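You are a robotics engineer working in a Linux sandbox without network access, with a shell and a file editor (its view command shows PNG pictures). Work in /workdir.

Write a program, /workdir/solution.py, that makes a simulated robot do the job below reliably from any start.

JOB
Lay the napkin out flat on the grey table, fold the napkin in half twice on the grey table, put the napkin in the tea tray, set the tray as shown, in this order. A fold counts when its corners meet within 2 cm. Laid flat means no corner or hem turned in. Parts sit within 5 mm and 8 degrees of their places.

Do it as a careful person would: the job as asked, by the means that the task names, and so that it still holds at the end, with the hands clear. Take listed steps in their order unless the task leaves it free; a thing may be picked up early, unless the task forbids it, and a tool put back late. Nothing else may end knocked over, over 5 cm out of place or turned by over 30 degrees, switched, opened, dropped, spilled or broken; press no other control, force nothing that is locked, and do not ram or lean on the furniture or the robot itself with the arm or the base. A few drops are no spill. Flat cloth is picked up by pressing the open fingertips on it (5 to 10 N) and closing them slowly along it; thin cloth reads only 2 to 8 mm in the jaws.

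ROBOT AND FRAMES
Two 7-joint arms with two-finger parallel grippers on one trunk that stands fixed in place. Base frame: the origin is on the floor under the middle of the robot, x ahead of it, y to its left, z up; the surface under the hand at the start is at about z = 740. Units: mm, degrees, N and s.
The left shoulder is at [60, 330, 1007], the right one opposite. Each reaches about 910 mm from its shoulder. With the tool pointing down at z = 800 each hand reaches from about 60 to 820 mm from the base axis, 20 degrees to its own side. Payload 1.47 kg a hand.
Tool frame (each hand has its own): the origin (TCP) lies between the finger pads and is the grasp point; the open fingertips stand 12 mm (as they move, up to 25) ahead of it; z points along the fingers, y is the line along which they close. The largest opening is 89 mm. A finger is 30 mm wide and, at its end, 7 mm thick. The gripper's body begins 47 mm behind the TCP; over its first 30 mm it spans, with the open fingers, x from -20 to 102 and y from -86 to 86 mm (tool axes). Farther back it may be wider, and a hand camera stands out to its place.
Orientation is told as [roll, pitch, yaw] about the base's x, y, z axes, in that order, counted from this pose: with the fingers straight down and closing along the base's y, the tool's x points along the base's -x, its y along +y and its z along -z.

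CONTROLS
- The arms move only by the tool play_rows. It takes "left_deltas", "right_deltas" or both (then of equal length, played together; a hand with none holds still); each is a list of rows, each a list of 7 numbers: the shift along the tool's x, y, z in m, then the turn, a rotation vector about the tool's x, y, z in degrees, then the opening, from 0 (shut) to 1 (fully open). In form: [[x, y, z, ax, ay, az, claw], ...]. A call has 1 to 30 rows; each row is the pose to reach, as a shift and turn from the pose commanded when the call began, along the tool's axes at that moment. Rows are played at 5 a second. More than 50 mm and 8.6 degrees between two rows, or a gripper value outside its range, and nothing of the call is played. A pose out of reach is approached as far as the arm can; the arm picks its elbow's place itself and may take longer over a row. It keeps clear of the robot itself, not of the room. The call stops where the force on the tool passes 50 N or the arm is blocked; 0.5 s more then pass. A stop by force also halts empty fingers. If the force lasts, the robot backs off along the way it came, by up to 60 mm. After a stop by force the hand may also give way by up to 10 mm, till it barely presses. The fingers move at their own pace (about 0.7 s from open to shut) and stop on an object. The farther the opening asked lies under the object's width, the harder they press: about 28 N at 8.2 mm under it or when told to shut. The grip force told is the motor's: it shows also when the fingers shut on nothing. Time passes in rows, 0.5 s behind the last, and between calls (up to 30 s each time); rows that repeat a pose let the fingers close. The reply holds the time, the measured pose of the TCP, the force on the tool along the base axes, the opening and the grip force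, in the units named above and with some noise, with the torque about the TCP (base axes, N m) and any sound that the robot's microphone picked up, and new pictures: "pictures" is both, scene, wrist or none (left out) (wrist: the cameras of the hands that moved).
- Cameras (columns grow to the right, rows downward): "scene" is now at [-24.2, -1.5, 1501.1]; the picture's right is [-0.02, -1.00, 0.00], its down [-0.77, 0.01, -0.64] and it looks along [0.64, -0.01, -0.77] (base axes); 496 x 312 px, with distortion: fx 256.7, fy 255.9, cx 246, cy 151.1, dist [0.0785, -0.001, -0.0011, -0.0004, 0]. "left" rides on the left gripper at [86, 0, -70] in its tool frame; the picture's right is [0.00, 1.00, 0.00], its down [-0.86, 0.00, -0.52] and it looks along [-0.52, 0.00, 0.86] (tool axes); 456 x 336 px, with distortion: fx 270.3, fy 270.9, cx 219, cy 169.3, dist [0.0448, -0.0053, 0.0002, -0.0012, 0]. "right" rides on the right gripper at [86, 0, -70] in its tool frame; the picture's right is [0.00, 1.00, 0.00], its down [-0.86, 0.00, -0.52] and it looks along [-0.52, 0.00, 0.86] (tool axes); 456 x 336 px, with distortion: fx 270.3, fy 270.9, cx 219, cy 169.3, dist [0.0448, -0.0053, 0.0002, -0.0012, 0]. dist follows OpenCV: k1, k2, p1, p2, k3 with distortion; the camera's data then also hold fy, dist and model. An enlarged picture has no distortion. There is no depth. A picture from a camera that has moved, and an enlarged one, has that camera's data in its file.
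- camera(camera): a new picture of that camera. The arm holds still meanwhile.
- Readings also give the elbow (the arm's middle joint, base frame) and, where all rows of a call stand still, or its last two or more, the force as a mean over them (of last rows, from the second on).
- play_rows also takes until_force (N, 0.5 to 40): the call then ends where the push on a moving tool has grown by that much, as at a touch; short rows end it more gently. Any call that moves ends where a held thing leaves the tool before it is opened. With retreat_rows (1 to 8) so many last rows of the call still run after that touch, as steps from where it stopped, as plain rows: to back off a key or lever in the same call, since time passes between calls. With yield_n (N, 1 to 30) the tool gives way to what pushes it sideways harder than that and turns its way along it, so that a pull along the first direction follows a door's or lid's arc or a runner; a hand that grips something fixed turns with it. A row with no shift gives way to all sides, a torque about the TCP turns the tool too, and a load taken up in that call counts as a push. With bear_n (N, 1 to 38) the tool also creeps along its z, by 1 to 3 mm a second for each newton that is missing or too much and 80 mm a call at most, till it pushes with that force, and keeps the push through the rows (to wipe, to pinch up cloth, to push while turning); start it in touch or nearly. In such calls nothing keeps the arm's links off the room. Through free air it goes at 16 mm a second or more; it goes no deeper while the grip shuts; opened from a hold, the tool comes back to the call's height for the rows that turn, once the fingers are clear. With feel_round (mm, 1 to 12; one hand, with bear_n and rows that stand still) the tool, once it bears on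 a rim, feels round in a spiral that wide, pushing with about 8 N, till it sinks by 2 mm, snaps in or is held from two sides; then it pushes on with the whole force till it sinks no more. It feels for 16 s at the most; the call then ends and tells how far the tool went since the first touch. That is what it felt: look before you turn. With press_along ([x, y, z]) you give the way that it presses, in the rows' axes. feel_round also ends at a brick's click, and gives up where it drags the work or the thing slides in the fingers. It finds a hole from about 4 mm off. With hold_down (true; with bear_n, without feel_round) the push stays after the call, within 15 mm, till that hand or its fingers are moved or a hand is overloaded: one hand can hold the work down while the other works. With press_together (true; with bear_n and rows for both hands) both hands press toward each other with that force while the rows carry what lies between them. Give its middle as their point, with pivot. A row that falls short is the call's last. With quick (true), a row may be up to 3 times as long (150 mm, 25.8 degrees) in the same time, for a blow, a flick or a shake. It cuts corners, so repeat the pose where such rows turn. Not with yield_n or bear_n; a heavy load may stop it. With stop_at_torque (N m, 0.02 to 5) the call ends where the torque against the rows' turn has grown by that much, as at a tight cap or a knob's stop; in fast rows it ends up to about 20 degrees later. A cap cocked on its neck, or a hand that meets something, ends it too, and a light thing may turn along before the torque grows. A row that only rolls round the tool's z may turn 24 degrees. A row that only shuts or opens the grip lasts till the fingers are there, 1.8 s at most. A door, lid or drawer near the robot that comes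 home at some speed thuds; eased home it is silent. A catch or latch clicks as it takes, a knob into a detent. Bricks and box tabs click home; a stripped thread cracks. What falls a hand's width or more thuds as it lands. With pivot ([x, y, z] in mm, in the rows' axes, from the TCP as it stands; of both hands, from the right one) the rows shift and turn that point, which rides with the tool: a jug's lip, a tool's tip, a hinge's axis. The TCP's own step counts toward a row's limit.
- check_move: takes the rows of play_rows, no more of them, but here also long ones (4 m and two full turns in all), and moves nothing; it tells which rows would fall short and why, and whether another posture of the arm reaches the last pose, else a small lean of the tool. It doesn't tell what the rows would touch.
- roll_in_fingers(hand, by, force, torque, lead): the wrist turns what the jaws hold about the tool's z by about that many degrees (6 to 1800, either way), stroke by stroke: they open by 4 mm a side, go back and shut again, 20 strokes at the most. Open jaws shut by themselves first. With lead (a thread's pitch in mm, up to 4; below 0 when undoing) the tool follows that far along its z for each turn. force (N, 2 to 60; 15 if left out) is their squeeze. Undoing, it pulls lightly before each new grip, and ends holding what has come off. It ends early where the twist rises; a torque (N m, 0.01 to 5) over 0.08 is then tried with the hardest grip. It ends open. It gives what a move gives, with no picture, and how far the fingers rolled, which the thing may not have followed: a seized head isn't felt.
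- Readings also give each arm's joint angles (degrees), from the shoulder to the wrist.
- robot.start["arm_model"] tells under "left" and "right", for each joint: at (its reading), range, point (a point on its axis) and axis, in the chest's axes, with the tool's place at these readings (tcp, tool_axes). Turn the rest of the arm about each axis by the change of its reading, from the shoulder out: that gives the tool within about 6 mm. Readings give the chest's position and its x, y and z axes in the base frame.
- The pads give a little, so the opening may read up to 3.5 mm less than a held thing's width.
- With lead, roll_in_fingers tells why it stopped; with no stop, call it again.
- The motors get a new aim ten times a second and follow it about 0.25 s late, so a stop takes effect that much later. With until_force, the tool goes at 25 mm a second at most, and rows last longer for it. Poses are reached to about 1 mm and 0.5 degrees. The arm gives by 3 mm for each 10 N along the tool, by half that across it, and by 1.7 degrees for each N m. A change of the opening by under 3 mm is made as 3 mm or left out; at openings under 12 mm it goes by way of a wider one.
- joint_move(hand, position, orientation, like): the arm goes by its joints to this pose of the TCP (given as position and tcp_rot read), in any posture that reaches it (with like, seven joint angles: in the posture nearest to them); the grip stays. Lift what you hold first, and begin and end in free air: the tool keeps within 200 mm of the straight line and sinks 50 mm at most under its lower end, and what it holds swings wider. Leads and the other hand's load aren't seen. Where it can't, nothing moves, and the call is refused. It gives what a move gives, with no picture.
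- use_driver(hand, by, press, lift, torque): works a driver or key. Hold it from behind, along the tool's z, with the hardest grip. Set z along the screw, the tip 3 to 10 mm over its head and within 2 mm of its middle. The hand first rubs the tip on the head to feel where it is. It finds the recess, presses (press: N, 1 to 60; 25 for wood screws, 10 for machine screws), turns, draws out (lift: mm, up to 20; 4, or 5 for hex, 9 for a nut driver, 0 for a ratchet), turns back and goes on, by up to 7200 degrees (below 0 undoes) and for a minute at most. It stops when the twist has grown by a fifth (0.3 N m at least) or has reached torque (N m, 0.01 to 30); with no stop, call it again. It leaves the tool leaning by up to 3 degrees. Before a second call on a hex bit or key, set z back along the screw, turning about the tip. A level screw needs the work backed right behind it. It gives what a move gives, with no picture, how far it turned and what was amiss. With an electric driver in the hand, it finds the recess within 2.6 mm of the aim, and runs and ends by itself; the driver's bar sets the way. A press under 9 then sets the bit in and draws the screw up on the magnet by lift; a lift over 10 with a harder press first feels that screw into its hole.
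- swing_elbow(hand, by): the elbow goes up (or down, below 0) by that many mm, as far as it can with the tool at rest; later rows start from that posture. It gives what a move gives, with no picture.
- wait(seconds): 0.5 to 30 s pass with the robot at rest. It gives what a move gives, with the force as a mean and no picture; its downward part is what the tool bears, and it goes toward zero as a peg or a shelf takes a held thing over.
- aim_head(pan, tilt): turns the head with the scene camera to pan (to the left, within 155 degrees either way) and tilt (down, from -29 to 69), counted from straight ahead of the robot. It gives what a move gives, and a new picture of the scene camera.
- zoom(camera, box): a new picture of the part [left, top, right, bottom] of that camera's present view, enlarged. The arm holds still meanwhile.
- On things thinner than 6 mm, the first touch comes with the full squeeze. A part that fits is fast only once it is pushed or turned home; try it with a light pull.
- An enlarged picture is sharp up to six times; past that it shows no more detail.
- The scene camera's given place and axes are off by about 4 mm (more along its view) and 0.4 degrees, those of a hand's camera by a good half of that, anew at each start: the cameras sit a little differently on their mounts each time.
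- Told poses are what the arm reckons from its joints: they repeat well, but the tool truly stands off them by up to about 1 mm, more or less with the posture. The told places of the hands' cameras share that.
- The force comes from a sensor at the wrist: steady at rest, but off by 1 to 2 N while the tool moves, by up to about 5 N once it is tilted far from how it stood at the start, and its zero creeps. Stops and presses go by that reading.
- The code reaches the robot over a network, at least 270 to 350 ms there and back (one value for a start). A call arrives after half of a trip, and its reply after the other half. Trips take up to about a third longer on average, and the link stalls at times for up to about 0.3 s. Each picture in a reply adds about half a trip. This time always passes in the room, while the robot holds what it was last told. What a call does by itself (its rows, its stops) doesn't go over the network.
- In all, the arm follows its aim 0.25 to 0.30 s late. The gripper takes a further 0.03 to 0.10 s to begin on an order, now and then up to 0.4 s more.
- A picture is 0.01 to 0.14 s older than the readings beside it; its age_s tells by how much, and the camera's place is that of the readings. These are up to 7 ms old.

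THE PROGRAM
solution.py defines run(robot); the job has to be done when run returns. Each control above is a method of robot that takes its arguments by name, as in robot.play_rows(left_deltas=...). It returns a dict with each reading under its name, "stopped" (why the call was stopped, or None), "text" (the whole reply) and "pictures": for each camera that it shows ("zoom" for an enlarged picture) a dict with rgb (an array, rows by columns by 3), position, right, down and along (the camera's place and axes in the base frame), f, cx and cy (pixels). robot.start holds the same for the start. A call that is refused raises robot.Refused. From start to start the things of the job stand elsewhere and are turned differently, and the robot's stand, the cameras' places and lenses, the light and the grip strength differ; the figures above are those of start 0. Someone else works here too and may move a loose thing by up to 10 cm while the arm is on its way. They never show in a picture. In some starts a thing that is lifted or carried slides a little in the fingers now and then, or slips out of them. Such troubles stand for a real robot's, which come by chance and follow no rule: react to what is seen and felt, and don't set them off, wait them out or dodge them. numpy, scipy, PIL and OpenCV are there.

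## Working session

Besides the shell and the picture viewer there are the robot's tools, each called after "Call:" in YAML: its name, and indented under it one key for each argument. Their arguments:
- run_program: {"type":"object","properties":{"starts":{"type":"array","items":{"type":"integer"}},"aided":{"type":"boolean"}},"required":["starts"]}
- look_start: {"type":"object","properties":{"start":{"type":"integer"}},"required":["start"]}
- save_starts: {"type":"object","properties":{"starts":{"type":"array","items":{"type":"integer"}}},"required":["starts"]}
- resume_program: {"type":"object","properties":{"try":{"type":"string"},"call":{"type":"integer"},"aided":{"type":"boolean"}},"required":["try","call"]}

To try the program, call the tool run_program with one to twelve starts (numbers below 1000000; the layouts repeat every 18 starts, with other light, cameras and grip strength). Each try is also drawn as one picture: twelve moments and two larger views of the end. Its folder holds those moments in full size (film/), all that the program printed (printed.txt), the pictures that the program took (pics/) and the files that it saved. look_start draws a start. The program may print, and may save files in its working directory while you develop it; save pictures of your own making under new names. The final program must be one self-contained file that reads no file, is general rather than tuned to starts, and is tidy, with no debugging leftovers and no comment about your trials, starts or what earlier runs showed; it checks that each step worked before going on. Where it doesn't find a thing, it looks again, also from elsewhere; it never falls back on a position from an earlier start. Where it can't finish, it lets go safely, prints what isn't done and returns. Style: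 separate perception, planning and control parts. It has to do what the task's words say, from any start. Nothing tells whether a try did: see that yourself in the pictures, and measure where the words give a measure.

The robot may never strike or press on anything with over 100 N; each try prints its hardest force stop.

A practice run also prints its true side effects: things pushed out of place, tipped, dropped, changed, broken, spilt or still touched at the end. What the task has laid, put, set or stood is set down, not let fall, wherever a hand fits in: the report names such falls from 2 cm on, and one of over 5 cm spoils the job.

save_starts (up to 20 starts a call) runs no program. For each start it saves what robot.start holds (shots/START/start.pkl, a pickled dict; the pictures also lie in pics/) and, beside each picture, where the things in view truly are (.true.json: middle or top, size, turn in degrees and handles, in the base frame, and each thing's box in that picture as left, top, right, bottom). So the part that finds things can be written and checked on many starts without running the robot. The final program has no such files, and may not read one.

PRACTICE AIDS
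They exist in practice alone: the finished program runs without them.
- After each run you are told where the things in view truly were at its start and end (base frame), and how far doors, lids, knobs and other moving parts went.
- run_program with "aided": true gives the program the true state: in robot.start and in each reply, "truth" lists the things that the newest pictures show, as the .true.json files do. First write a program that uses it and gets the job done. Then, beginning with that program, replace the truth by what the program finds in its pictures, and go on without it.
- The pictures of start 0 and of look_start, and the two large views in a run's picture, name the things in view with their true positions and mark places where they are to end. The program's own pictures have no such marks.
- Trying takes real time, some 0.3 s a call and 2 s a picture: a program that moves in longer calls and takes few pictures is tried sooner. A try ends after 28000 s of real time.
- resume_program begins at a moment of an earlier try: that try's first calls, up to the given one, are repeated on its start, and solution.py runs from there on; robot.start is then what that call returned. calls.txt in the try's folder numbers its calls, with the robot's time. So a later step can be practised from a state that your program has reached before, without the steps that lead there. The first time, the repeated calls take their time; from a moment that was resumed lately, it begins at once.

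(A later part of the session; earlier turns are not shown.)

```bash
cd /workdir; cat src/40_control.py src/52_tray_steps.py src/60_job.py
```

```text
# ----------------------------------------------------------------------------
# Control
# ----------------------------------------------------------------------------

PARKED = {hand: tcp_at([400, 420 * side, 1030], 0, opening=FULL_OPEN) for hand, side in SIDE.items()}


class Arms:
    """Moves the hands along poses and keeps the robot's latest readings."""

    def __init__(self, robot):
        self.robot = robot
        self.readings = dict(robot.start)
        self.camera_error = {hand: np.zeros(2) for hand in HANDS}  # along the picture's right and down
        self.opening = {hand: self.width(hand) for hand in HANDS}       # as last asked for

    def call(self, control, **arguments):
        try:
            reply = getattr(self.robot, control)(**arguments)
        except self.robot.Refused as refusal:
            raise Failed(f"the robot refused a move: {refusal}") from None
        self.readings.update(reply)
        return reply

    def width(self, hand):
        return self.readings[hand + "_gripper_width"]

    def holds(self, hand):
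        return self.width(hand) > self.opening[hand] + 0.7

    def force(self, hand):
        return np.array(self.readings[hand + "_ft_force"])

    def measured(self, hand):
        """Where the hand stands, its opening being the one last asked for."""
        axes = Rotation.from_euler("xyz", self.readings[hand + "_tcp_rot"], degrees=True).as_matrix()
        heading, lean = heading_and_lean(axes @ np.diag([-1.0, 1.0, -1.0]))
        position = np.array(self.readings[hand + "_position"], float)
        return tcp_at(position, wrap(heading, azimuth(position - SHOULDER[hand])), lean, self.opening[hand])

    def pose(self, hand):
        """Where the hand was told to stand: it gives way to the force on it."""
        pose, force = self.measured(hand), self.force(hand)
        if np.linalg.norm(force) < 2.5:
            return pose
        axes = axes_of(pose)
        return shifted(pose, -axes @ (axes.T @ force * [0.15, 0.15, 0.3]))

    def move(self, ways, step=45.0, turn=8.0, **options):
        """Takes each named hand through its list of poses, the hands in step with each other."""
        now = {hand: self.pose(hand) for hand in ways}
        rows = {hand: [] for hand in ways}
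        for goals in zip(*ways.values()):
            goals = {hand: np.array(goal, float) for hand, goal in zip(ways, goals)}
            count = 1
            for hand, goal in goals.items():
                goal[3] = wrap(goal[3], azimuth(goal[:3] - SHOULDER[hand]))
                change = goal - now[hand]
                count = max(count, np.linalg.norm(change[:3]) / step, np.linalg.norm(change[3:6]) / turn)
            for hand, goal in goals.items():
                rows[hand] += list(np.linspace(now[hand], goal, int(np.ceil(count)) + 1)[1:])
            now = goals
        return self.play(rows, **options)

    def go(self, hand, *poses, **options):
        return self.move({hand: poses}, **options)

    def play(self, rows, **options):
        count = len(next(iter(rows.values())))
        base = {hand: self.pose(hand) for hand in HANDS}
        if min(gap_between(*(rows[h][k] if h in rows else base[h] for h in HANDS)) for k in range(count)) < 0:
            raise Failed("the hands would meet")
        for first in range(0, count, 30):
            deltas = {}
            for hand in rows:
                part = rows[hand][first:first + 30]
                deltas[hand + "_deltas"] = [self.row(base[hand], pose) for pose in part]
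                base[hand], self.opening[hand] = part[-1], part[-1][6]
            reply = self.call("play_rows", **deltas, **options)
            if reply["stopped"] and "left the tool" in reply["stopped"]:
                raise Slipped("what was held has slipped out")
            if reply["stopped"]:
                if "until_force" not in options:
                    raise Failed("a move was stopped: " + reply["stopped"])
                break
            if "out of reach" in reply["text"] and any(distance(self.pose(h)[:3], base[h][:3]) > 10 for h in rows):
                raise Failed("a place is out of reach")
        return reply

    @staticmethod
    def row(base, pose):
        back = axes_of(base).T
        turn = Rotation.from_matrix(back @ axes_of(pose)).as_rotvec(degrees=True)
        return np.r_[back @ (pose[:3] - base[:3]) / 1000, turn, np.clip(pose[6] / FULL_OPEN, 0, 1)].tolist()

    def swing(self, hand, pose, posture=None):
        """Goes through free air to the pose: by the joints, to end in that posture or elbow up, or else straight."""
        out = azimuth(pose[:3] - SHOULDER[hand])
        side = SIDE[hand]
        angles = Rotation.from_matrix(axes_of(pose) @ np.diag([-1.0, 1.0, -1.0])).as_euler("xyz", degrees=True)
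        try:
            self.call("joint_move", hand=hand, position=pose[:3].tolist(), orientation=angles.tolist(),
                      like=posture or [-side * out, 0, 0, 100, 0, 70, side * wrap(pose[3] - out)])
        except Failed:
            self.go(hand, pose)
        if abs(self.opening[hand] - pose[6]) > 1:
            self.go(hand, pose, pose, pose)

    def park(self, hand):
        if distance(self.pose(hand)[:3], PARKED[hand][:3]) > 20:
            self.go(hand, PARKED[hand])

    def rise(self, hands, by, opening):
        """Lifts the hands straight up, whether or not they lose hold of something on the way."""
        poses = {hand: opened(shifted(self.pose(hand), [0, 0, by]), opening) for hand in hands}
        for _ in range(3):
            with suppress(Slipped):
                return self.move({hand: [pose] for hand, pose in poses.items()})

    def let_go(self, hand):
        """Lowers what the hand holds until it rests, opens the fingers and lifts them clear."""
        pose = self.pose(hand)
        if self.holds(hand):
            with suppress(Slipped):
                self.creep(hand, shifted(pose, [0, 0, TABLE + 20 - pose[2]]))
        pose = opened(self.measured(hand), min(self.width(hand) + 16, FULL_OPEN))
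        self.go(hand, pose, pose, pose, shifted(pose, [0, 0, max(TABLE + 150 - pose[2], 0)]), step=25)

    def creep(self, hand, pose):
        """Goes slowly to the pose. Tells whether the tool met something on the way and stopped there."""
        return bool(self.go(hand, pose, step=3, until_force=3.0)["stopped"])

    def picture(self, hand):
        picture = self.call("camera", camera=hand)["pictures"][hand]
        error = self.camera_error[hand] @ [picture["right"], picture["down"]]
        return {**picture, "position": picture["position"] - error}

    def calibrate(self, hand, pictures, places):
        """Learns how the camera sits from where one thing is seen in two pictures with different headings."""
        first, second = (np.array([picture["right"][:2], picture["down"][:2]]) for picture in pictures)
        error = np.linalg.solve((first - second).T, places[0] - places[1])
        if np.linalg.norm(error) > 9:
            raise Failed("a thing has moved between two pictures")
        self.camera_error[hand] += error


# ----------------------------------------------------------------------------
# Steps: the tea set
# ----------------------------------------------------------------------------

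SETTING = ((SAUCER, 1), (SAUCER, -1), (BEAKER, 1), (BEAKER, -1), (CADDY, 0))  # parts and their rings, in order
STANDS_ON = {SAUCER: WIDE_RING, BEAKER: SAUCER._replace(level=TRAY_FLOOR + SAUCER.height), CADDY: SMALL_RING}
GRIP_HEIGHT = 32.0   # of the fingertips over the table, on a beaker or the caddy
CARRY_HEIGHT = 80.0  # of a carried part's foot
ON_PLACE = 2.6       # how far off its place a part may be seen


class TrayWork:
    """Finds the tray and sets the parts on it, with the right hand."""

    def __init__(self, arms, room):
        self.arms, self.room = arms, room
        self.grey = self.tray = None
        self.parts = {}                  # for each kind, where such parts were last seen
        self.goals = {}                  # for each part and ring, the place measured for it

    def picture(self):
        return self.arms.picture("right")

    def survey(self, wanted, name):
        """Looks over the table, from one place after another, until wanted gives something."""
        near = self.room.near
        for y in (-300, -520, -80, 140):
            self.arms.swing("right", camera_at(over_table([near + 140, y], 520), azimuth([300, y + 300]) * 0.8))
            picture = self.picture()
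            self.grey = table_grey(picture, near) if self.grey is None else self.grey
            self.tray = find_tray(picture, self.grey, near) or self.tray
            self.parts = {kind: [place for place in find_circles(picture, self.grey, kind, picture["position"][:2], 420)
                                 if place[0] > near] for kind in (SAUCER, BEAKER)}
            self.parts[CADDY] = find_copper(picture, self.grey, near)
            found = wanted()
            if found:
                return found
        raise Failed(f"no {name} is to be seen")

    def find_tray(self):
        self.tray = None
        return self.survey(lambda: self.tray, "tray")

    def confirm_tray(self):
        """Tells where the tray stands now, as the hand's camera sees it from where it is."""
        picture = self.picture()
        if not find_circles(picture, self.grey, SMALL_RING, self.tray.ring(0), 12):
            self.tray = find_tray(picture, self.grey, self.room.near)
        if self.tray is None:
            raise Failed("the tray is not where it was seen")
        return self.tray

    def loose(self, kind, ring):
        """The parts of that kind that are not on another ring, the nearest to this one first."""
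        taken = [self.tray.ring(k) for other, k in SETTING if other is kind and k != ring]
        return sorted((place for place in self.parts[kind] if all(distance(place, t) > 20 for t in taken)),
                      key=lambda place: distance(place, self.tray.ring(ring)))

    def calibrate(self):
        """Sees the small ring with the hand turned two ways: the difference tells how the camera sits."""
        ring, pictures, places = self.find_tray().ring(0), [], []
        for turn in (-25, 65):
            self.arms.go("right", camera_at(over_table(ring, 250), headings_at(ring)[0] + turn))
            pictures.append(self.picture())
            places += find_circles(pictures[-1], self.grey, SMALL_RING, ring, 15)[:1]
        if len(places) < 2:
            raise Failed("the small ring is not where the tray was seen")
        self.arms.calibrate("right", pictures, places)

    def locate(self, kind, place):
        """Looks closely at the part near a place. Gives the part and the picture from above it."""
        for _ in range(2):
            pose = view_from_above(place)
            self.arms.go("right", pose)
            picture = self.picture()
            if kind is CADDY:
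                self.arms.go("right", tcp_at(over_table(place, 140), pose[3], pose[4:6] * 0.1 + lean_to_reach(
                    "right", over_table(place, 120)), FULL_OPEN))
                part = find_caddy([picture, self.picture()], place)
            else:
                part = next(map(Part, find_circles(picture, self.grey, kind, place, 45)), None)
            if part is None:
                break
            if distance(part.place, place) < 20:
                return part, picture
            place = part.place
        raise Failed(f"the {kind.name} is not where it was seen")

    def shut_on(self, kind, pose):
        width = 2 * kind.radius
        self.arms.go("right", *[opened(pose, width + change) for change in (8, 3, -2, -9, -9, -9)])
        if not -5 < self.arms.width("right") - width < 4:
            raise Failed(f"the {kind.name} is not in the fingers")

    def pick(self, kind, place, heading, lean, play):
        """Takes an upright part. Gives the most by which its foot may lie under the fingertips."""
        def above(height):
            return opened(holding(kind, place, height, heading, lean), 2 * kind.radius + play)

        self.arms.go("right", above(110), above(74))
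        met = self.arms.creep("right", above(-8 if kind is SAUCER else GRIP_HEIGHT))
        pose = self.arms.pose("right")
        if kind is SAUCER and met and pose[2] < above(10)[2]:
            pose = shifted(self.arms.measured("right"), [0, 0, 1.5 + play / 4])
        elif met:
            raise Failed(f"a finger met something beside the {kind.name}")
        self.shut_on(kind, pose)
        return pose[2] - above(0)[2]

    def set_down(self, kind, pose):
        """Lowers the held part towards the pose until it rests, and lets go of it."""
        if not self.arms.creep("right", pose):
            raise Failed(f"the {kind.name} met no ground")
        pose = self.arms.measured("right")
        self.arms.go("right", *[opened(pose, 2 * kind.radius + change) for change in (-2, 3, 9, 9)])
        back = -55 * axes_of(pose)[:, 2] if np.hypot(*pose[4:6]) > 25 else np.zeros(3)
        pose = opened(shifted(pose, back), 2 * kind.radius + 9)
        self.arms.go("right", pose, shifted(pose, [0, 0, TABLE + 130 - pose[2]]), step=25)

    def stand_up(self, caddy):
        """Takes the fallen caddy from its lid's side and stands it on the free table. Tells where."""
        def grasp(point, heading, lean, opening):
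            lean = lean * unit(heading)
            return tcp_at(point - 12 * tool_axes(heading, lean)[:, 2], heading, lean, opening)

        heading, lean, width = azimuth(caddy.axis), -min(caddy.tilt, 30), 2 * CADDY.radius
        point = caddy.centre + 6 * caddy.axis
        pose = grasp(point, heading, lean, width + 18)
        back = -axes_of(pose)[:, 2]
        self.arms.go("right", shifted(pose, 45 * back + [0, 0, 70]), shifted(pose, 45 * back))
        if self.arms.creep("right", pose):
            raise Failed("a finger met something beside the caddy")
        self.shut_on(CADDY, pose)
        spot = np.array([self.room.near + 150, max(self.room.right + 60, 40)])
        facing, lifted = headings_at(spot)[0], grasp(point + [0, 0, 70], heading, lean, width - 9)
        high, low, down = (grasp(over_table(spot, height), facing, lean + caddy.tilt, width - 9)
                           for height in (100, 48, 24))
        self.arms.go("right", lifted, high, low, step=35, turn=6)
        self.set_down(CADDY, down)
        return spot

    def aim(self, kind, ring):
        """Looks down on the ring, or the saucer, that the part is to stand on. Tells its middle."""
        for _ in range(2):
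            place = self.tray.ring(ring)
            pose = view_from_above(place)
            self.arms.go("right", shifted(pose, [*-25 * unit(pose[3]), 0]))
            for centre in find_circles(self.picture(), self.grey, STANDS_ON[kind], place, 30):
                return centre
            self.find_tray()
        raise Failed(f"the place for the {kind.name} is not to be seen")

    def carry(self, kind, part, picture, goal):
        """Takes an upright part to its goal and sets it down, or puts it back if the goal is no longer there."""
        facing = (self.tray.row + 90) % 180 - 90
        lean = 1.15 * np.linalg.norm(lean_to_reach("right", over_table(goal, CARRY_HEIGHT + GRIP_HEIGHT)))
        if distance(part.place, goal) < 20:
            heading, play = facing, 10
        else:
            others = [place for places in self.parts.values() for place in places if distance(place, part.place) > 35]
            ground = partial(ground_heights, picture, self.grey)
            heading, play = grasp_heading(kind, part.place, lean, others, ground), 16
        depth = self.pick(kind, part.place, heading, lean, play)

        def held(place, heading, foot):
            return opened(holding(kind, place, foot + depth, heading, lean), 2 * kind.radius - 9)

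        def put(place, heading):
            self.arms.go("right", held(place, heading, CARRY_HEIGHT), held(place, heading, 22), step=30)
            self.set_down(kind, held(place, heading, -14))

        self.arms.go("right", held(part.place, heading, CARRY_HEIGHT), held(goal, facing, CARRY_HEIGHT), step=35)
        if not find_circles(self.picture(), self.grey, STANDS_ON[kind], goal, 7):
            put(part.place, heading)
            raise Failed(f"the place for the {kind.name} has moved")
        put(goal, facing)

    def set_part(self, kind, ring):
        """Brings a part to its ring, and corrects it until it is seen to sit there."""
        place = self.survey(lambda: self.loose(kind, ring), kind.name)[0]
        goal = self.goals.get((kind, ring)) if distance(place, self.tray.ring(ring)) < 25 else None
        goal = self.goals[kind, ring] = self.aim(kind, ring) if goal is None else goal
        for _ in range(5):
            part, picture = self.locate(kind, place)
            if part.tilt > 8:
                place = self.stand_up(part)
            elif distance(part.place, goal) < ON_PLACE:
                return
            else:
                self.carry(kind, part, picture, goal)
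                place = goal
        raise Failed(f"the {kind.name} does not sit in its place")


# ----------------------------------------------------------------------------
# The job
# ----------------------------------------------------------------------------

def insist(step, recover, tries):
    """Does a step, and after a failure recovers and tries it again."""
    for left in reversed(range(tries)):
        try:
            return step()
        except Failed as failure:
            recover()
            if not left:
                raise
            print(f"Trying again: {failure}.")


def run(robot):
    arms = Arms(robot)
    napkin = NapkinWork(arms)
    undone = "the napkin is not folded and stowed, and the tray is not set"
    try:
        napkin.find()
        tea = TrayWork(arms, napkin.room)
        insist(partial(napkin.fold_and_stow, tea), napkin.recover, 3)
        undone = "the tray is not fully set"
        free_hand = partial(arms.let_go, "right")
        insist(tea.calibrate, free_hand, 3)
        for kind, ring in SETTING + SETTING[2:]:
            insist(partial(tea.set_part, kind, ring), free_hand, 4)
        print("Done: the napkin lies folded in the tray, and the tray is set.")
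    except Failed as failure:
        print(f"Not done: {undone}, because {failure}.")
    for hand in HANDS:
        with suppress(Failed):
            arms.swing(hand, PARKED[hand])
```

```bash
cd /workdir; cat src/22_napkin.py src/30_planning.py
```

```text
# ----------------------------------------------------------------------------
# Perception: the napkin
# ----------------------------------------------------------------------------

Room = namedtuple("Room", "near far right left")  # the free part of the table that the left hand can work on
FAR, LEFT, NEAR, RIGHT = range(4)                 # the sides of the napkin


def yellowness(colours):
    """High for the napkin's yellow, near zero for grey, white and wood in any light."""
    return colours[..., 2] - np.maximum(colours[..., 1], 0.12 - colours[..., 1])


class Cloth:
    """The napkin as it lies in a top view."""

    def __init__(self, view, mask, yellow):
        self.view, self.mask, self.yellow = view, mask, yellow
        self.area = mask.sum() * view.scale ** 2
        self.centre = view.places(mask).mean(0)
        self.whole = not (grown(mask, 3) & ~view.seen).any()
        contour = max(cv2.findContours(mask.astype(np.uint8), cv2.RETR_EXTERNAL, cv2.CHAIN_APPROX_NONE)[0], key=len)
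        points = view.place(contour[:, 0])
        if cv2.contourArea(contour, oriented=True) < 0:
            points = points[::-1]
        run = np.r_[0, np.cumsum(np.linalg.norm(np.diff(points, axis=0), axis=1))]
        # The outline runs anticlockwise in steps of 2 mm.
        self.outline = np.stack([np.interp(np.arange(0, run[-1], 2.0), run, points[:, k]) for k in (0, 1)], 1)

    def across_stripes(self, places, blur=8.0):
        """The direction across the stripes at each place."""
        inner = grown(self.mask, -4 / self.view.scale)
        slope_y, slope_x = np.gradient(cv2.GaussianBlur(self.yellow, (0, 0), 1.0 / self.view.scale))
        doubled = [cv2.GaussianBlur(part * inner, (0, 0), blur / self.view.scale)
                   for part in (slope_x ** 2 - slope_y ** 2, 2 * slope_x * slope_y)]
        angle = np.arctan2(self.view.at(doubled[1], places), self.view.at(doubled[0], places)) / 2
        return np.stack([np.cos(angle), np.sin(angle)], -1)

    def tangents(self, reach=5):
        chords = np.roll(self.outline, -reach, 0) - np.roll(self.outline, reach, 0)
        return chords / np.maximum(np.linalg.norm(chords, axis=1, keepdims=True), 1e-6)


def find_cloth(view):
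    """The napkin in a top view, or None."""
    yellow = yellowness(view.tones)
    seeds = grown(grown((yellow > 0.22) & view.seen, -2 / view.scale), 8 / view.scale)
    pieces = blobs(seeds, 3000 / view.scale ** 2)
    if not pieces:
        return None
    around = grown(pieces[0], 30 / view.scale) & ~grown(pieces[0], 6 / view.scale) & view.seen
    ground, cloth = np.median(yellow[around]), np.percentile(yellow[pieces[0]], 65)
    yellow = ((yellow - ground) / (cloth - ground)).astype(np.float32)
    mask = (yellow > 0.45) & grown(pieces[0], 12 / view.scale) & view.seen
    mask = grown(grown(mask, -1 / view.scale), 1 / view.scale)
    mask = grown(grown(mask, 7 / view.scale), -7 / view.scale)
    return Cloth(view, ndimage.binary_fill_holes(blobs(mask)[0]), yellow)


def longest_hem(cloth):
    """The longest stretch of the outline on which the stripes end, and its inward normals."""
    tangents = cloth.tangents()
    inward = tangents[:, ::-1] * [-1, 1]
    across = cloth.across_stripes(cloth.outline + 12 * inward)
    deep = cloth.view.at(cloth.mask.astype(float), cloth.outline + 40 * inward) > 0.5
    score = np.where((abs((across * tangents).sum(1)) > 0.7) & deep, 1.0, -1.5)
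    best, total, first = (0.0, 0, 1), 0.0, 0
    for k, value in enumerate(np.tile(score, 2)):
        total, first = (total + value, first) if total > 0 else (value, k)
        if total > best[0] and k - first < len(score):
            best = (total, first, k + 1)
    stretch = np.arange(best[1], best[2]) % len(score)
    return cloth.outline[stretch], inward[stretch]


class Sheet:
    """The rectangle that fits the napkin's outline. Side k faces the direction angle + 90 k."""

    def __init__(self, cloth):
        outline, tangents = cloth.outline, cloth.tangents(8)
        angles = np.arctan2(tangents[:, 1], tangents[:, 0])
        angle = np.angle(np.exp(4j * angles).sum()) / 4
        for _ in range(3):
            angle = np.angle(np.exp(4j * angles[np.cos(4 * (angles - angle)) > 0.85]).sum() + 1e-6) / 4
        self.angle = float(np.degrees(angle))
        self.normals = np.array([unit(self.angle + 90 * k) for k in range(4)])
        self.sides = np.zeros(4)
        for k, normal in enumerate(self.normals):
            out = outline @ normal
            on_side = (out > out.max() - 25) & (abs(tangents @ normal) < 0.25)
            self.sides[k] = np.median(out[on_side]) if on_side.any() else out.max()
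        corner_gaps = np.linalg.norm(outline[None] - self.corners[:, None], axis=2).min(1)
        self.worst_gap = max(corner_gaps.max(), abs((outline @ self.normals.T - self.sides).max(1)).max())
        self.bluntness = [self.missing_tip(outline, k) for k in range(4)]
        self.add_white_hem(cloth)

    def missing_tip(self, outline, k):
        """By how much corner k falls short of the point where the two hems beside it would meet."""
        inside = (self.corners[k] - outline) @ self.normals[[k, (k + 1) % 4]].T
        hems = [inside[(along > 32) & (along < 75) & (across < 28), i] for i, (across, along)
                in enumerate((inside.T, inside.T[::-1]))]
        return (inside.sum(1).min() - sum(np.median(hem) if len(hem) else 0 for hem in hems)) / np.sqrt(2)

    def add_white_hem(self, cloth):
        """The yellow outline leaves out a white hem: it lies along the stripes, on the paler side."""
        across = cloth.across_stripes(self.centre[None], 40.0)[0]
        first = int(abs(across @ self.normals[1]) > 0.7)
        paleness = cloth.view.tones[..., 0] + cloth.view.tones[..., 2]
        scores = []
        for k in (first, first + 2):
            hem = np.linspace(self.corners[k - 1], self.corners[k], 30)[3:-3]
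            on, beyond = (cloth.view.at(paleness, hem + out * self.normals[k]) for out in (4, 11))
            scores.append(np.median(on - beyond))
        self.white_side = first + 2 * int(scores[1] > scores[0])
        self.sides[self.white_side] += STRIPE

    @property
    def corners(self):
        """Corner k lies between the sides k and k + 1."""
        feet = self.sides[:, None] * self.normals
        return feet + np.roll(feet, -1, 0)

    @property
    def centre(self):
        return self.corners.mean(0)

    @property
    def size(self):
        return self.sides[:2] + self.sides[2:]


def stripe_edge(cloth, sheet, place, inward):
    """The point of a side hem, near the place, that lies a whole number of stripes from the white hem."""
    if sheet.white_side in (LEFT, RIGHT):
        return place
    runs, lanes = np.arange(-20.0, 20.1, 0.5), np.multiply.outer(np.arange(0.0, 24.0, 2.0), inward)
    ahead = -sheet.normals[sheet.white_side]
    yellow = cloth.view.at(cloth.yellow, place + lanes[:, None] + np.multiply.outer(runs + STRIPE / 2, ahead)).mean(0)
    yellow = ndimage.gaussian_filter1d(yellow, STRIPE, mode="nearest") + (abs(runs) > STRIPE_PITCH / 2)
    return place + runs[yellow.argmin()] * ahead


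def centre_line(cloth, sheet):
    """Where the line along the middle of a strip meets its right hem, and that line's direction."""
    places = cloth.view.places(cloth.mask)
    runs = places @ sheet.normals[LEFT]
    right, left = (places[abs(runs - run) < 12].mean(0) for run in (25 - sheet.sides[RIGHT], sheet.sides[LEFT] - 40))
    along = unit(azimuth(left - right))
    return right - 25 * along, along


def find_room(cloth):
    """The free part of the table round the napkin, or None if an edge is not in the picture."""
    view = cloth.view
    left = find_edge(view, cloth.centre, cloth.mask, "left")
    near = left and find_edge(view, cloth.centre, cloth.mask | (view.y > left(view.x)), "near")
    if near is None:
        return None
    near = near(cloth.centre[1] - 100)
    left = left(near + 110)
    table = (view.x > near + 10) & (view.x < near + 400) & (view.y < left - 10) & view.seen & ~grown(cloth.mask, 15)
    warmth = view.tones[..., 1] - np.median(view.tones[..., 1][table])
    things = grown(grown(table & (warmth > 0.1) & (view.y < cloth.centre[1] - 150), -4), 4)
    far, right = LEFT_HAND_RANGE
    return Room(near, min(near + 385, far), max(view.y[things].max(initial=-np.inf) + 30, right), left)


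def centred(picture):
    """A hand's picture with its camera's place corrected: the shut fingers stand straight ahead of that place."""
    row, first = int(picture["cy"] + 0.25 * picture["f"]), int(picture["cx"]) - 60
    band = tones(picture["rgb"][row - 12:row + 13, first:first + 121])
    black = (band[..., 0] < np.percentile(band[..., 0], 80) - 0.6) & (yellowness(band) < 0.15)
    column = first + np.nonzero(black)[1].mean() if black.any() else picture["cx"]
    aside = FINGER_DEPTH * (column - picture["cx"]) / picture["f"]
    return {**picture, "position": picture["position"] - aside * np.array(picture["right"])}


def overlength(picture, place, sheet, inward):
    """By how much more cloth lies on the far side of a pinched place than on its near side."""
    view = TopView(centred(picture), place, 200)
    runs, lanes = np.arange(45.0, 170.0), np.multiply.outer(np.arange(50.0, 75.0, 4.0), inward)
    lengths = []
    for way in sheet.normals[[FAR, NEAR]]:
        yellow = view.at(yellowness(view.tones), place + lanes[:, None] + np.multiply.outer(runs, way))
        cloth = np.pad(yellow > np.percentile(yellow[:, :50], 70) / 2, ((0, 0), (20, 20)))
        cloth = ndimage.binary_closing(cloth, np.ones((1, 13)))[:, 20:]
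        lengths.append(np.median([row.argmax() + row[row.argmax():].argmin() for row in cloth]))
    return lengths[0] - lengths[1] + STRIPE * {FAR: 1, NEAR: -1}.get(sheet.white_side, 0)


# ----------------------------------------------------------------------------
# Planning: the napkin
# ----------------------------------------------------------------------------

Grip = namedtuple("Grip", "place heading")
HANG = 110.0  # how far the pack hangs under the fingertips that hold its spine


def hand_for(place):
    return "left" if place[1] > LEFT_HAND_RANGE[1] else "right"


def hem_middle(cloth):
    """A place just inside the middle of the longest free hem, heading into the cloth."""
    hem, inward = longest_hem(cloth)
    middle = len(hem) // 2
    heading = azimuth(inward[max(middle - 10, 0):middle + 10].mean(0))
    return Grip(hem[middle] + 22 * unit(heading), wrap(heading, 90))


def within(room, place, margin):
    return np.clip(place, [room.near + margin, room.right + margin], [room.far - margin, room.left - margin])


def corner_towards(cloth, room, direction, inset=38.0):
    """A place to press on, just inside the cloth's farthest point in that direction."""
    tip = cloth.outline[np.argmax(cloth.outline @ unit(direction))]
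    place = tip - inset * unit(azimuth(tip - cloth.centre))
    return np.array([max(place[0], room.near + 22), min(place[1], room.left - 22)])


def room_corner(room, direction):
    """How far a corner of the cloth may be drawn in that direction."""
    ahead, leftward = unit(direction) > 0
    return np.array([room.far - 65 if ahead else room.near + 70, room.left - 40 if leftward else room.right + 35])


def brushing(hand, sheet, corner):
    """The poses that skim the shut fingertips outward over a corner of the sheet."""
    tip, inward = sheet.corners[corner], -unit(sheet.angle + 45 + 90 * corner)
    lean = lean_to_reach(hand, over_table(tip, 60))
    return [tips_at(over_table(tip + inset * inward, height), 0, lean)
            for inset, height in ((40, 70), (40, 12), (38, 4), (38, 4), (20, 4), (0, 4), (-6, 4), (-6, 60))]


def is_open(sheet, slack):
    """Whether the napkin shows its whole square, with no corner or hem turned in."""
    return sheet.worst_gap < 11 and max(sheet.bluntness) < 9 and sheet.size.min() > NAPKIN - slack


def is_nearly_open(sheet):
    return sheet.worst_gap < 45 and sheet.size.min() > NAPKIN - 30


def is_folded(sheet, folds):
    """Whether the napkin has the outline that so many true folds give."""
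    return sheet.worst_gap < 26 and (abs(sheet.size - [NAPKIN / 2, NAPKIN / folds]) < 25).all()


def middle_line(cloth, sheet):
    """For each hand its end of the line that halves the sheet from left to right, its camera outside."""
    left, right = (stripe_edge(cloth, sheet, sheet.centre + (sheet.size[1] / 2 - 14) * outward, -outward)
                   for outward in sheet.normals[[LEFT, RIGHT]])
    return {"left": Grip(left, azimuth(left - right)), "right": Grip(right, azimuth(right - left))}


def ready_to_fold(sheet, room):
    """Whether the sheet lies wholly on the table, where both hands can take it."""
    on_table = sheet.corners[:, 0].min() > room.near and sheet.corners[:, 1].max() < room.left
    reach = distance(sheet.corners[2:].mean(0), SHOULDER["right"][:2])
    return on_table and reach < 690 and abs(sheet.angle) < 20


def folding_place(room):
    return np.array([room.near + 175, room.right + NAPKIN / 2])


def tow(sheet, side, centre, inset=30.0):
    """Where to press inside that side, and where to draw that place to, to bring the sheet square to a new centre."""
    out, heading = sheet.size[side % 2] / 2 - inset, 90 * (side % 2)
    return (Grip(sheet.centre + out * sheet.normals[side], heading + sheet.angle),
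            Grip(centre + out * unit(90 * side), heading))


def overhanging(sheet, room, side, by):
    """The sheet's centre when its near or its left side hangs so far over the table's edge."""
    (x, y), (depth, width) = folding_place(room), sheet.size
    return np.array([room.near - by + depth / 2, y] if side == NEAR else [x, room.left + by - width / 2])


def leaning_back(hand, point, heading, by):
    """The pinch whose fingers point back towards the robot by as near that angle as the arm's reach allows."""
    poses = [pinch_at(point, heading, (change - by, 0)) for change in sorted(np.arange(-30, 60, 2.5), key=abs)]
    return min(poses, key=lambda pose: max(abs(arm_span(hand, pose) - 435) - 190, 0))


def carrying(point, heading, slant, tilt=0.0):
    """The pose that holds a hanging pack by its upper edge, which runs along the heading.

    The fingers come in at the slant within the pack's plane; the tilt turns that plane about the edge.
    """
    turn = Rotation.from_rotvec([*tilt * unit(heading), 0], degrees=True).as_matrix()
    return pinch_at(point, *heading_and_lean(turn @ tool_axes(heading, slant * unit(heading))))


def handing_over(place, slant):
    """The left hand's pose at the pack's closed corner, and the right hand's round the middle of its spine."""
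    spine, inward = (np.r_[0, unit(slant + turn)] for turn in (-135, -45))
    corner = over_table(place, 220)
    return carrying(corner, 90, slant), carrying(corner + 60 * spine + 15 * inward, -90, -45 - slant)


def trailing(hand, place, room):
    """The poses that lift the napkin from a place, clear of everything, and trail it out on the free table."""
    points = [over_table(place, 390)] + [over_table(folding_place(room) + [0, run * SIDE[hand] - 25], height)
                                         for run, height in ((-85, 390), (-65, 160), (85, 25))]
    return [pinch_at(point, 0, lean_to_reach(hand, point)) for point in points]


def way_into(tray):
    """The right hand's poses that draw a hanging pack over the tray's right rim, which combs its corners straight."""
    heading = (tray.row + 90) % 180 - 90
    path = ((0, 200, 0), (165, 175, 0), (165, HANG + 12, 0), (120, HANG - 2, 5), (75, HANG - 8, 15), (35, 85, 28),
            (-5, 55, 40), (-42, 26, 45))
    for slant in range(0, 31, 2):
        poses = [carrying(over_table(tray.bed + run * unit(heading - 90), height), heading, slant, -tilt)
                 for run, height, tilt in path]
        if max(arm_span("right", pose) for pose in poses) < 635:
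            break
    return poses
```

```bash
cd /workdir; cat src/50_napkin_steps.py
```

```text
# ----------------------------------------------------------------------------
# Steps: the napkin
# ----------------------------------------------------------------------------

VIEW_HEIGHT = 440.0
PINCH_OPENING = 40.0
OVERHANG = 24.0                        # of a hem that is to be taken by its faces
SCOOP_GAP = 7.0                        # between the table's edge and the fingertips that take it
SCOOP_POSTURE = [-90, 45, 60, 115, -10, 55, -20]  # leaves the shoulder room to turn while the hand comes inward
PACK_THICKNESS = 2.15                  # the least that all four layers read in the jaws
CORNER_BITE = 30.0                     # how far they reach over the pack's closed corner


class NapkinWork:
    """Spreads, folds and stows the napkin."""

    def __init__(self, arms):
        self.arms = arms
        self.room = None                # the free part of the table
        self.cloth = self.sheet = None  # the napkin as last seen
        self.folds = 0

    def view_from(self, place, height, heading=0.0):
        """The napkin as a hand's camera sees it from over the place, or None."""
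        hand = hand_for(place)
        self.arms.park("right" if hand == "left" else "left")
        self.arms.swing(hand, camera_at(over_table(place, height), heading))
        picture = self.arms.picture(hand)
        return find_cloth(TopView(picture, picture["position"], 420, fingers=True))

    def find(self):
        """Looks over the table, from one place after another, for the napkin and the room round it."""
        self.arms.swing("right", PARKED["right"])
        for place in ((470, 280), (600, 340), (400, 200), (560, 100), (560, -250), (560, -500)):
            cloth = self.view_from(place, 520)
            self.room = self.room or (cloth and find_room(cloth))
            if cloth and self.room:
                return self.look(cloth.centre)
        raise Failed("the napkin is not to be seen on the table")

    def look(self, centre, heading=0.0):
        """Looks down on the napkin, which is expected to have its middle at that place."""
        for _ in range(3):
            self.cloth = self.view_from(centre - 55 * unit(heading), VIEW_HEIGHT, heading)
            if self.cloth is None or self.cloth.whole or distance(self.cloth.centre, centre) < 15:
                break
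            centre = self.cloth.centre
        if self.cloth is None:
            raise Failed("the napkin is not where it was expected")
        self.sheet = Sheet(self.cloth)

    def calibrate(self):
        """Sees the napkin with the hand turned two ways: the difference tells how the camera sits."""
        pictures, places = [], []
        for heading in (-75, 0):
            self.look(self.sheet.centre, heading)
            pictures.append(self.cloth.view.picture)
            places.append(self.cloth.centre)
        self.arms.calibrate("left", pictures, places)
        self.look(self.sheet.centre)

    def slide(self, starts, goals, opening, level=0.0):
        """Presses the fingertips on the cloth, which lies at that level or lower, and draws it along."""
        def tips(hand, grip, height):
            lean = lean_to_reach(hand, over_table(grip.place, 0))
            return tips_at(over_table(grip.place, level + height), grip.heading, lean, opening)

        waiting = 4 + int(level / 2)
        self.arms.move({h: [tips(h, starts[h], 110), tips(h, starts[h], 8)] for h in starts})
        self.arms.move({h: [tips(h, starts[h], 3)] * waiting + [tips(h, goals[h], 3)] * 2 for h in starts},
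                       step=18, turn=5, bear_n=4)
        self.arms.rise(starts, 90, max(opening, 60))

    def drag(self, start, goal, opening=80.0):
        self.slide({"left": start}, {"left": goal}, opening)
        turn = Rotation.from_euler("z", goal.heading - start.heading, degrees=True).as_matrix()[:2, :2]
        self.look(goal.place + turn @ (self.cloth.centre - start.place))

    def drag_hem(self):
        self.drag(hem_middle(self.cloth), Grip(np.array([self.room.near + 200, self.room.right + 25]), 90))

    def drag_corner(self, direction):
        """Draws a corner as far as there is room: what is turned under behind it rolls out."""
        self.drag(Grip(corner_towards(self.cloth, self.room, direction), 90),
                  Grip(room_corner(self.room, direction), 90), 20)

    def stretch(self, direction):
        """Holds a corner down with the right hand and draws the opposite one away, to pull pleats out."""
        held, drawn = (corner_towards(self.cloth, self.room, d) for d in (direction, direction + 180))
        if distance(held, drawn) < 190:
            return
        slack = np.clip(NAPKIN * np.sqrt(2) - 76 - distance(held, drawn), 0, 120)
        goal = within(self.room._replace(far=np.inf), drawn + (slack + 12) * unit(azimuth(drawn - held)), 15)
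        self.slide({"left": Grip(drawn, 90), "right": Grip(held, 90)},
                   {"left": Grip(goal, 90), "right": Grip(held, 90)}, 20)
        self.look(self.cloth.centre)

    def comb(self, side):
        """Slides one side over the table's edge, where what is turned under falls open, and draws the sheet back."""
        flap = max(self.sheet.bluntness[side - 1], self.sheet.bluntness[side])
        for inset in (30, np.clip(52 + 2 * flap, 76, 120)):
            self.drag(*tow(self.sheet, side, overhanging(self.sheet, self.room, side, inset - 18), inset))
        self.drag(*tow(self.sheet, (side + 2) % 4, folding_place(self.room)))

    def brush_corners(self):
        """Skims the shut fingertips outward over each corner, to lay down a tip that stands up."""
        for corners in ({"left": 0, "right": 3}, {"left": 1, "right": 2}):
            self.arms.move({hand: brushing(hand, self.sheet, k) for hand, k in corners.items()}, step=25)
        self.look(self.sheet.centre)

    def flatten(self):
        """Opens the heap by one of its hems, then drags, stretches and combs it until it lies as a whole square."""
        moves = [partial(self.drag_corner, 45), partial(self.drag_corner, -135), partial(self.stretch, -135),
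                 partial(self.drag_corner, 135), partial(self.drag_corner, -45), partial(self.stretch, -45)]
        for count, move in enumerate([self.drag_hem] + moves * 3):
            for side in (NEAR, LEFT):
                if is_nearly_open(self.sheet):
                    self.comb(side)
                    if self.sheet.worst_gap < 18 and ready_to_fold(self.sheet, self.room):
                        self.brush_corners()
                        if is_open(self.sheet, max(11, count + 6)):
                            return
            move()
        raise Failed("the napkin does not come flat")

    def work_fingers(self, grips, start, end):
        """Presses the fingertips on the cloth, takes them slowly from one opening to the other and lifts a little."""
        def tips(hand, height, opening):
            return opened(tips_at(over_table(grips[hand].place, height), grips[hand].heading, opening=start), opening)

        self.arms.move({h: [tips(h, 12, start)] for h in grips})
        openings = [start] * 7 + list(np.linspace(start, end, 9)) + [end] * 3
        with suppress(Slipped):
            self.arms.move({h: [tips(h, 5, opening) for opening in openings] for h in grips}, bear_n=10)
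        self.arms.rise(grips, 30, end)

    def unevenness(self, grips):
        """By how much the two halves of the pinched napkin differ in length, at the worse of its two sides."""
        if not all(map(self.arms.holds, HANDS)):
            return np.inf
        return max(abs(overlength(self.arms.picture(hand), grip.place, self.sheet, -unit(grip.heading)))
                   for hand, grip in grips.items())

    def pinch_middle(self):
        """Pinches both ends of the middle line; where a fingertip has slipped, smooths the cloth and starts again."""
        for allowed in (11, 14, 20):
            grips = middle_line(self.cloth, self.sheet)
            self.arms.move({h: [tips_at(over_table(grip.place, 130), grip.heading, opening=PINCH_OPENING)]
                            for h, grip in grips.items()})
            self.work_fingers(grips, PINCH_OPENING, 0)
            if self.unevenness(grips) < allowed:
                return grips
            self.work_fingers(grips, 0, PINCH_OPENING + 25)
            self.arms.rise(HANDS, 80, FULL_OPEN)
            self.look(self.sheet.centre)
            self.flatten()
        raise Failed("the napkin could not be pinched at its middle")

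    def fold_once(self):
        """Lifts the flat napkin by its middle line and draws it, doubled, back onto the table over the near edge."""
        grips = self.pinch_middle()
        half = distance(grips["left"].place, grips["right"].place) / 2
        edge = np.array([self.room.near, folding_place(self.room)[1]])

        def pose(hand, centre, height, back, opening=0.0, turn=0.0):
            point = over_table(centre + SIDE[hand] * half * unit(turn + 90), height)
            return opened(leaning_back(hand, point, turn + 90 * SIDE[hand], back), opening)

        path = ((-55, 150, 10), (-55, 80, 28), (10, 60, 28), (90, 35, 24), (160, 12, 18), (185, 10, 18))
        release = ((185, 10, 18, 12), (189, 10, 18, 24), (199, 11, 18, 28), (219, 20, 18, 28), (225, 45, 18, 28),
                   (175, 120, 10, 40))
        self.arms.move({h: [pose(h, self.sheet.centre - [40, 0], 150, 0, turn=grips["left"].heading - 90)]
                        + [pose(h, edge + [run, 0], *rest) for run, *rest in path] for h in HANDS}, step=20, turn=4)
        self.arms.move({h: [pose(h, edge + [run, 0], *rest) for run, *rest in release] for h in HANDS}, step=20)
        self.look(edge + [140, 0])
        if not is_folded(self.sheet, 1):
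            raise Failed("the first fold is not true")
        self.folds = 1

    def measure_left_edge(self):
        edge = find_edge(self.cloth.view, self.cloth.centre, self.cloth.mask, "left")
        if edge and abs(edge(self.room.near + 110) - self.room.left) < 12:
            self.room = self.room._replace(left=edge(self.room.near + 110))

    def scoop(self, place):
        """Brings a finger up under the cloth that overhangs the left edge and shuts on it. Tells whether it holds."""
        def pose(out, height, opening):
            return lower_finger_at(over_table(place + [0, out], height), 0, (0, out / 5 - 65), opening)

        above = pinch_at(over_table(place + [0, 30], 130), 0, (0, -50), 64)
        self.arms.swing("left", shifted(above, [0, 0, 60]), SCOOP_POSTURE)
        self.arms.go("left", above, pose(48, -30, 64), pose(0, -30, 64))
        self.arms.go("left", *[pose(0, 0, opening) for opening in (64, 64, 48, 32, 20, 8, 0, 0, 0, 0)], step=12)
        if self.arms.holds("left"):
            return True
        self.arms.go("left", pose(0, 0, 30), pose(40, 0, 30), above)
        return False

    def take_strip_end(self):
        """Slides the strip's left end over the table's edge and takes it. Tells its centre line and where on it."""
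        length, left_end = self.sheet.size[1], self.room.left + OVERHANG
        for count in range(5):
            right_end, along = centre_line(self.cloth, self.sheet)
            self.drag(Grip(right_end + (length - 50) * along, azimuth(along)),
                      Grip(np.array([self.room.near + 100, left_end - 50]), 90))
            right_end, along = centre_line(self.cloth, self.sheet)
            run = (self.room.left + SCOOP_GAP - right_end[1]) / along[1]
            lies_well = abs(right_end[1] + length - left_end) < 5 + count and abs(along[0]) < 0.05 + 0.02 * count
            if lies_well and self.scoop(right_end + run * along - [10, 0]):
                return right_end - [10, 0], along, run, length - run
        raise Failed("the end of the folded napkin could not be taken")

    def fold_again(self):
        """Takes the strip's left end by its faces and lays it on the other end."""
        self.measure_left_edge()
        right_end, along, start, end = self.take_strip_end()
        end += 4

        def pose(run, height, lean, opening=0.0):
            return pinch_at(over_table(right_end + run * along, height), azimuth(along) - 90, lean * along, opening)

        path = ((.02, 20, -55), (.15, 50, -30), (.35, 75, 0), (.6, 75, 20), (.85, 45, 40), (1, 20, 50))
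        self.arms.go("left", *[pose(start + share * (end - start), *rest) for share, *rest in path], step=20)
        self.arms.go("left", pose(end, 20, 50, 20), pose(end, 20, 50, 20), pose(end - 30, 40, 50, 20),
                     pose(end - 40, 120, 30, 40), step=15)
        self.look(right_end + [0, NAPKIN / 4])
        if not is_folded(self.sheet, 2):
            raise Failed("the second fold is not true")
        self.folds = 2

    def lift_pack(self):
        """Turns the pack's closed corner over the table's edge, takes it there and lifts it."""
        corner = np.array([self.room.near + 105, self.room.left + SCOOP_GAP + CORNER_BITE])
        start = Grip(self.sheet.centre, self.sheet.angle)
        goal = Grip(corner - self.sheet.size / 2 @ [unit(45), unit(135)], 45)
        for _ in range(3):
            self.drag(start, goal)
            tip = max(self.sheet.corners, key=lambda point: point[1])
            place = np.array([tip[0], self.room.left + SCOOP_GAP])
            if abs(tip[1] - corner[1]) < 10 and self.scoop(place):
                self.arms.go("left", pinch_at(over_table(place, 25), 0, (0, -60)),
                             pinch_at(over_table(place - [20, 40], 110), 0, (0, -30)),
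                             pinch_at(over_table([min(place[0] - 30, 470), place[1] - 90], 220), 0), step=30)
                return
            start = Grip(goal.place + tip - corner, self.sheet.angle % 90)
        raise Failed("the corner of the folded napkin could not be taken")

    def hand_over(self):
        """Passes the hanging pack to the right hand, which takes it by the middle of its spine."""
        place = np.array([np.clip(self.room.near + 150, 410, 520), self.room.right + 150])
        left, right = handing_over(place, 0)
        self.arms.go("left", left, step=30)
        self.arms.swing("right", opened(shifted(right, [0, -120, 70]), 76))
        inward = axes_of(right)[:, 2]
        for deeper in (0, 10):
            grip = shifted(right, deeper * inward)
            self.arms.go("right", opened(shifted(right, -60 * inward), 76),
                         *[opened(grip, opening) for opening in (76, 55, 35, 20, 8, 0, 0, 0, 0)], step=20)
            if self.arms.width("right") > PACK_THICKNESS:
                break
        if not self.arms.holds("right"):
            raise Failed("the right hand has missed the napkin")
        left, right = handing_over(place, -45)
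        self.arms.move({"left": [left], "right": [shifted(right, [0, 0, -deeper])]}, turn=5)
        back = -axes_of(left)[:, 2]
        self.arms.go("left", *[opened(shifted(left, away * back), 30) for away in (0, 0, 50, 150)], step=25)

    def carry_over(self, tray):
        self.arms.go("right", shifted(self.arms.pose("right"), [0, -30, 20]), way_into(tray)[0], step=30, turn=6)

    def lay_in(self, tray):
        """Lays the hanging pack in the tray and slips the lower finger out from under it."""
        way = way_into(tray)
        back = unit(way[0][3] + 90)
        self.arms.go("right", *way[:2], step=30, turn=6)
        self.arms.go("right", *way[2:], step=15)
        self.arms.go("right", *[opened(shifted(way[-1], [*away * back, up]), 22)
                                for away, up in ((0, 0), (0, 0), (36, 26), (28, 100))], step=15)

    def settle(self, tray):
        """Looks at the pack in the tray, and slides it to the middle of its compartment if it lies on a rim."""
        for _ in range(3):
            self.arms.go("right", view_from_above(tray.bed, 330))
            view = TopView(self.arms.picture("right"), tray.bed, 260, height=TABLE + TRAY_FLOOR + 4, fingers=True)
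            cloth = find_cloth(view)
            if cloth is None or not tray.beds(cloth.centre):
                break
            if not is_folded(Sheet(cloth), 2):
                raise Failed("the napkin has come undone in the tray")
            if tray.beds(cloth.outline):
                return
            self.slide({"right": Grip(cloth.centre, 0)}, {"right": Grip(tray.bed, 0)}, 40, TRAY_RIM)
        raise Failed("the napkin does not lie in the tray")

    def recover(self):
        """Lays what a hand still holds of the napkin on the free table, and looks for the napkin anew."""
        for hand in sorted(HANDS[::-1], key=self.arms.holds):
            if [h for h in HANDS if self.arms.holds(h)] == [hand]:
                with suppress(Slipped):
                    self.arms.go(hand, *trailing(hand, self.arms.pose(hand), self.room), step=25)
            pose = opened(self.arms.pose(hand), 30)
            with suppress(Failed):
                self.arms.go(hand, pose, pose, shifted(pose, -80 * axes_of(pose)[:, 2]), step=25)
            self.arms.swing(hand, PARKED[hand])
        self.find()

    def fold(self):
        """Lays the napkin flat and folds it twice, going on from the folds that it is seen to have kept."""
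        if not self.folds or not is_folded(self.sheet, self.folds):
            self.folds = 0
            self.flatten()
            self.calibrate()
            self.fold_once()
        if self.folds == 1:
            self.fold_again()

    def stow(self, tea):
        self.arms.park("left")
        tray = tea.find_tray()
        self.look(self.sheet.centre)
        self.lift_pack()
        self.hand_over()
        self.carry_over(tray)
        self.lay_in(tea.confirm_tray())

    def fold_and_stow(self, tea):
        """Does the napkin's part of the job. Once the napkin has left the free table it is not dragged back."""
        if self.cloth.centre[1] > self.room.right:
            self.fold()
            self.stow(tea)
        self.arms.park("left")
        self.settle(tea.tray or tea.find_tray())
```

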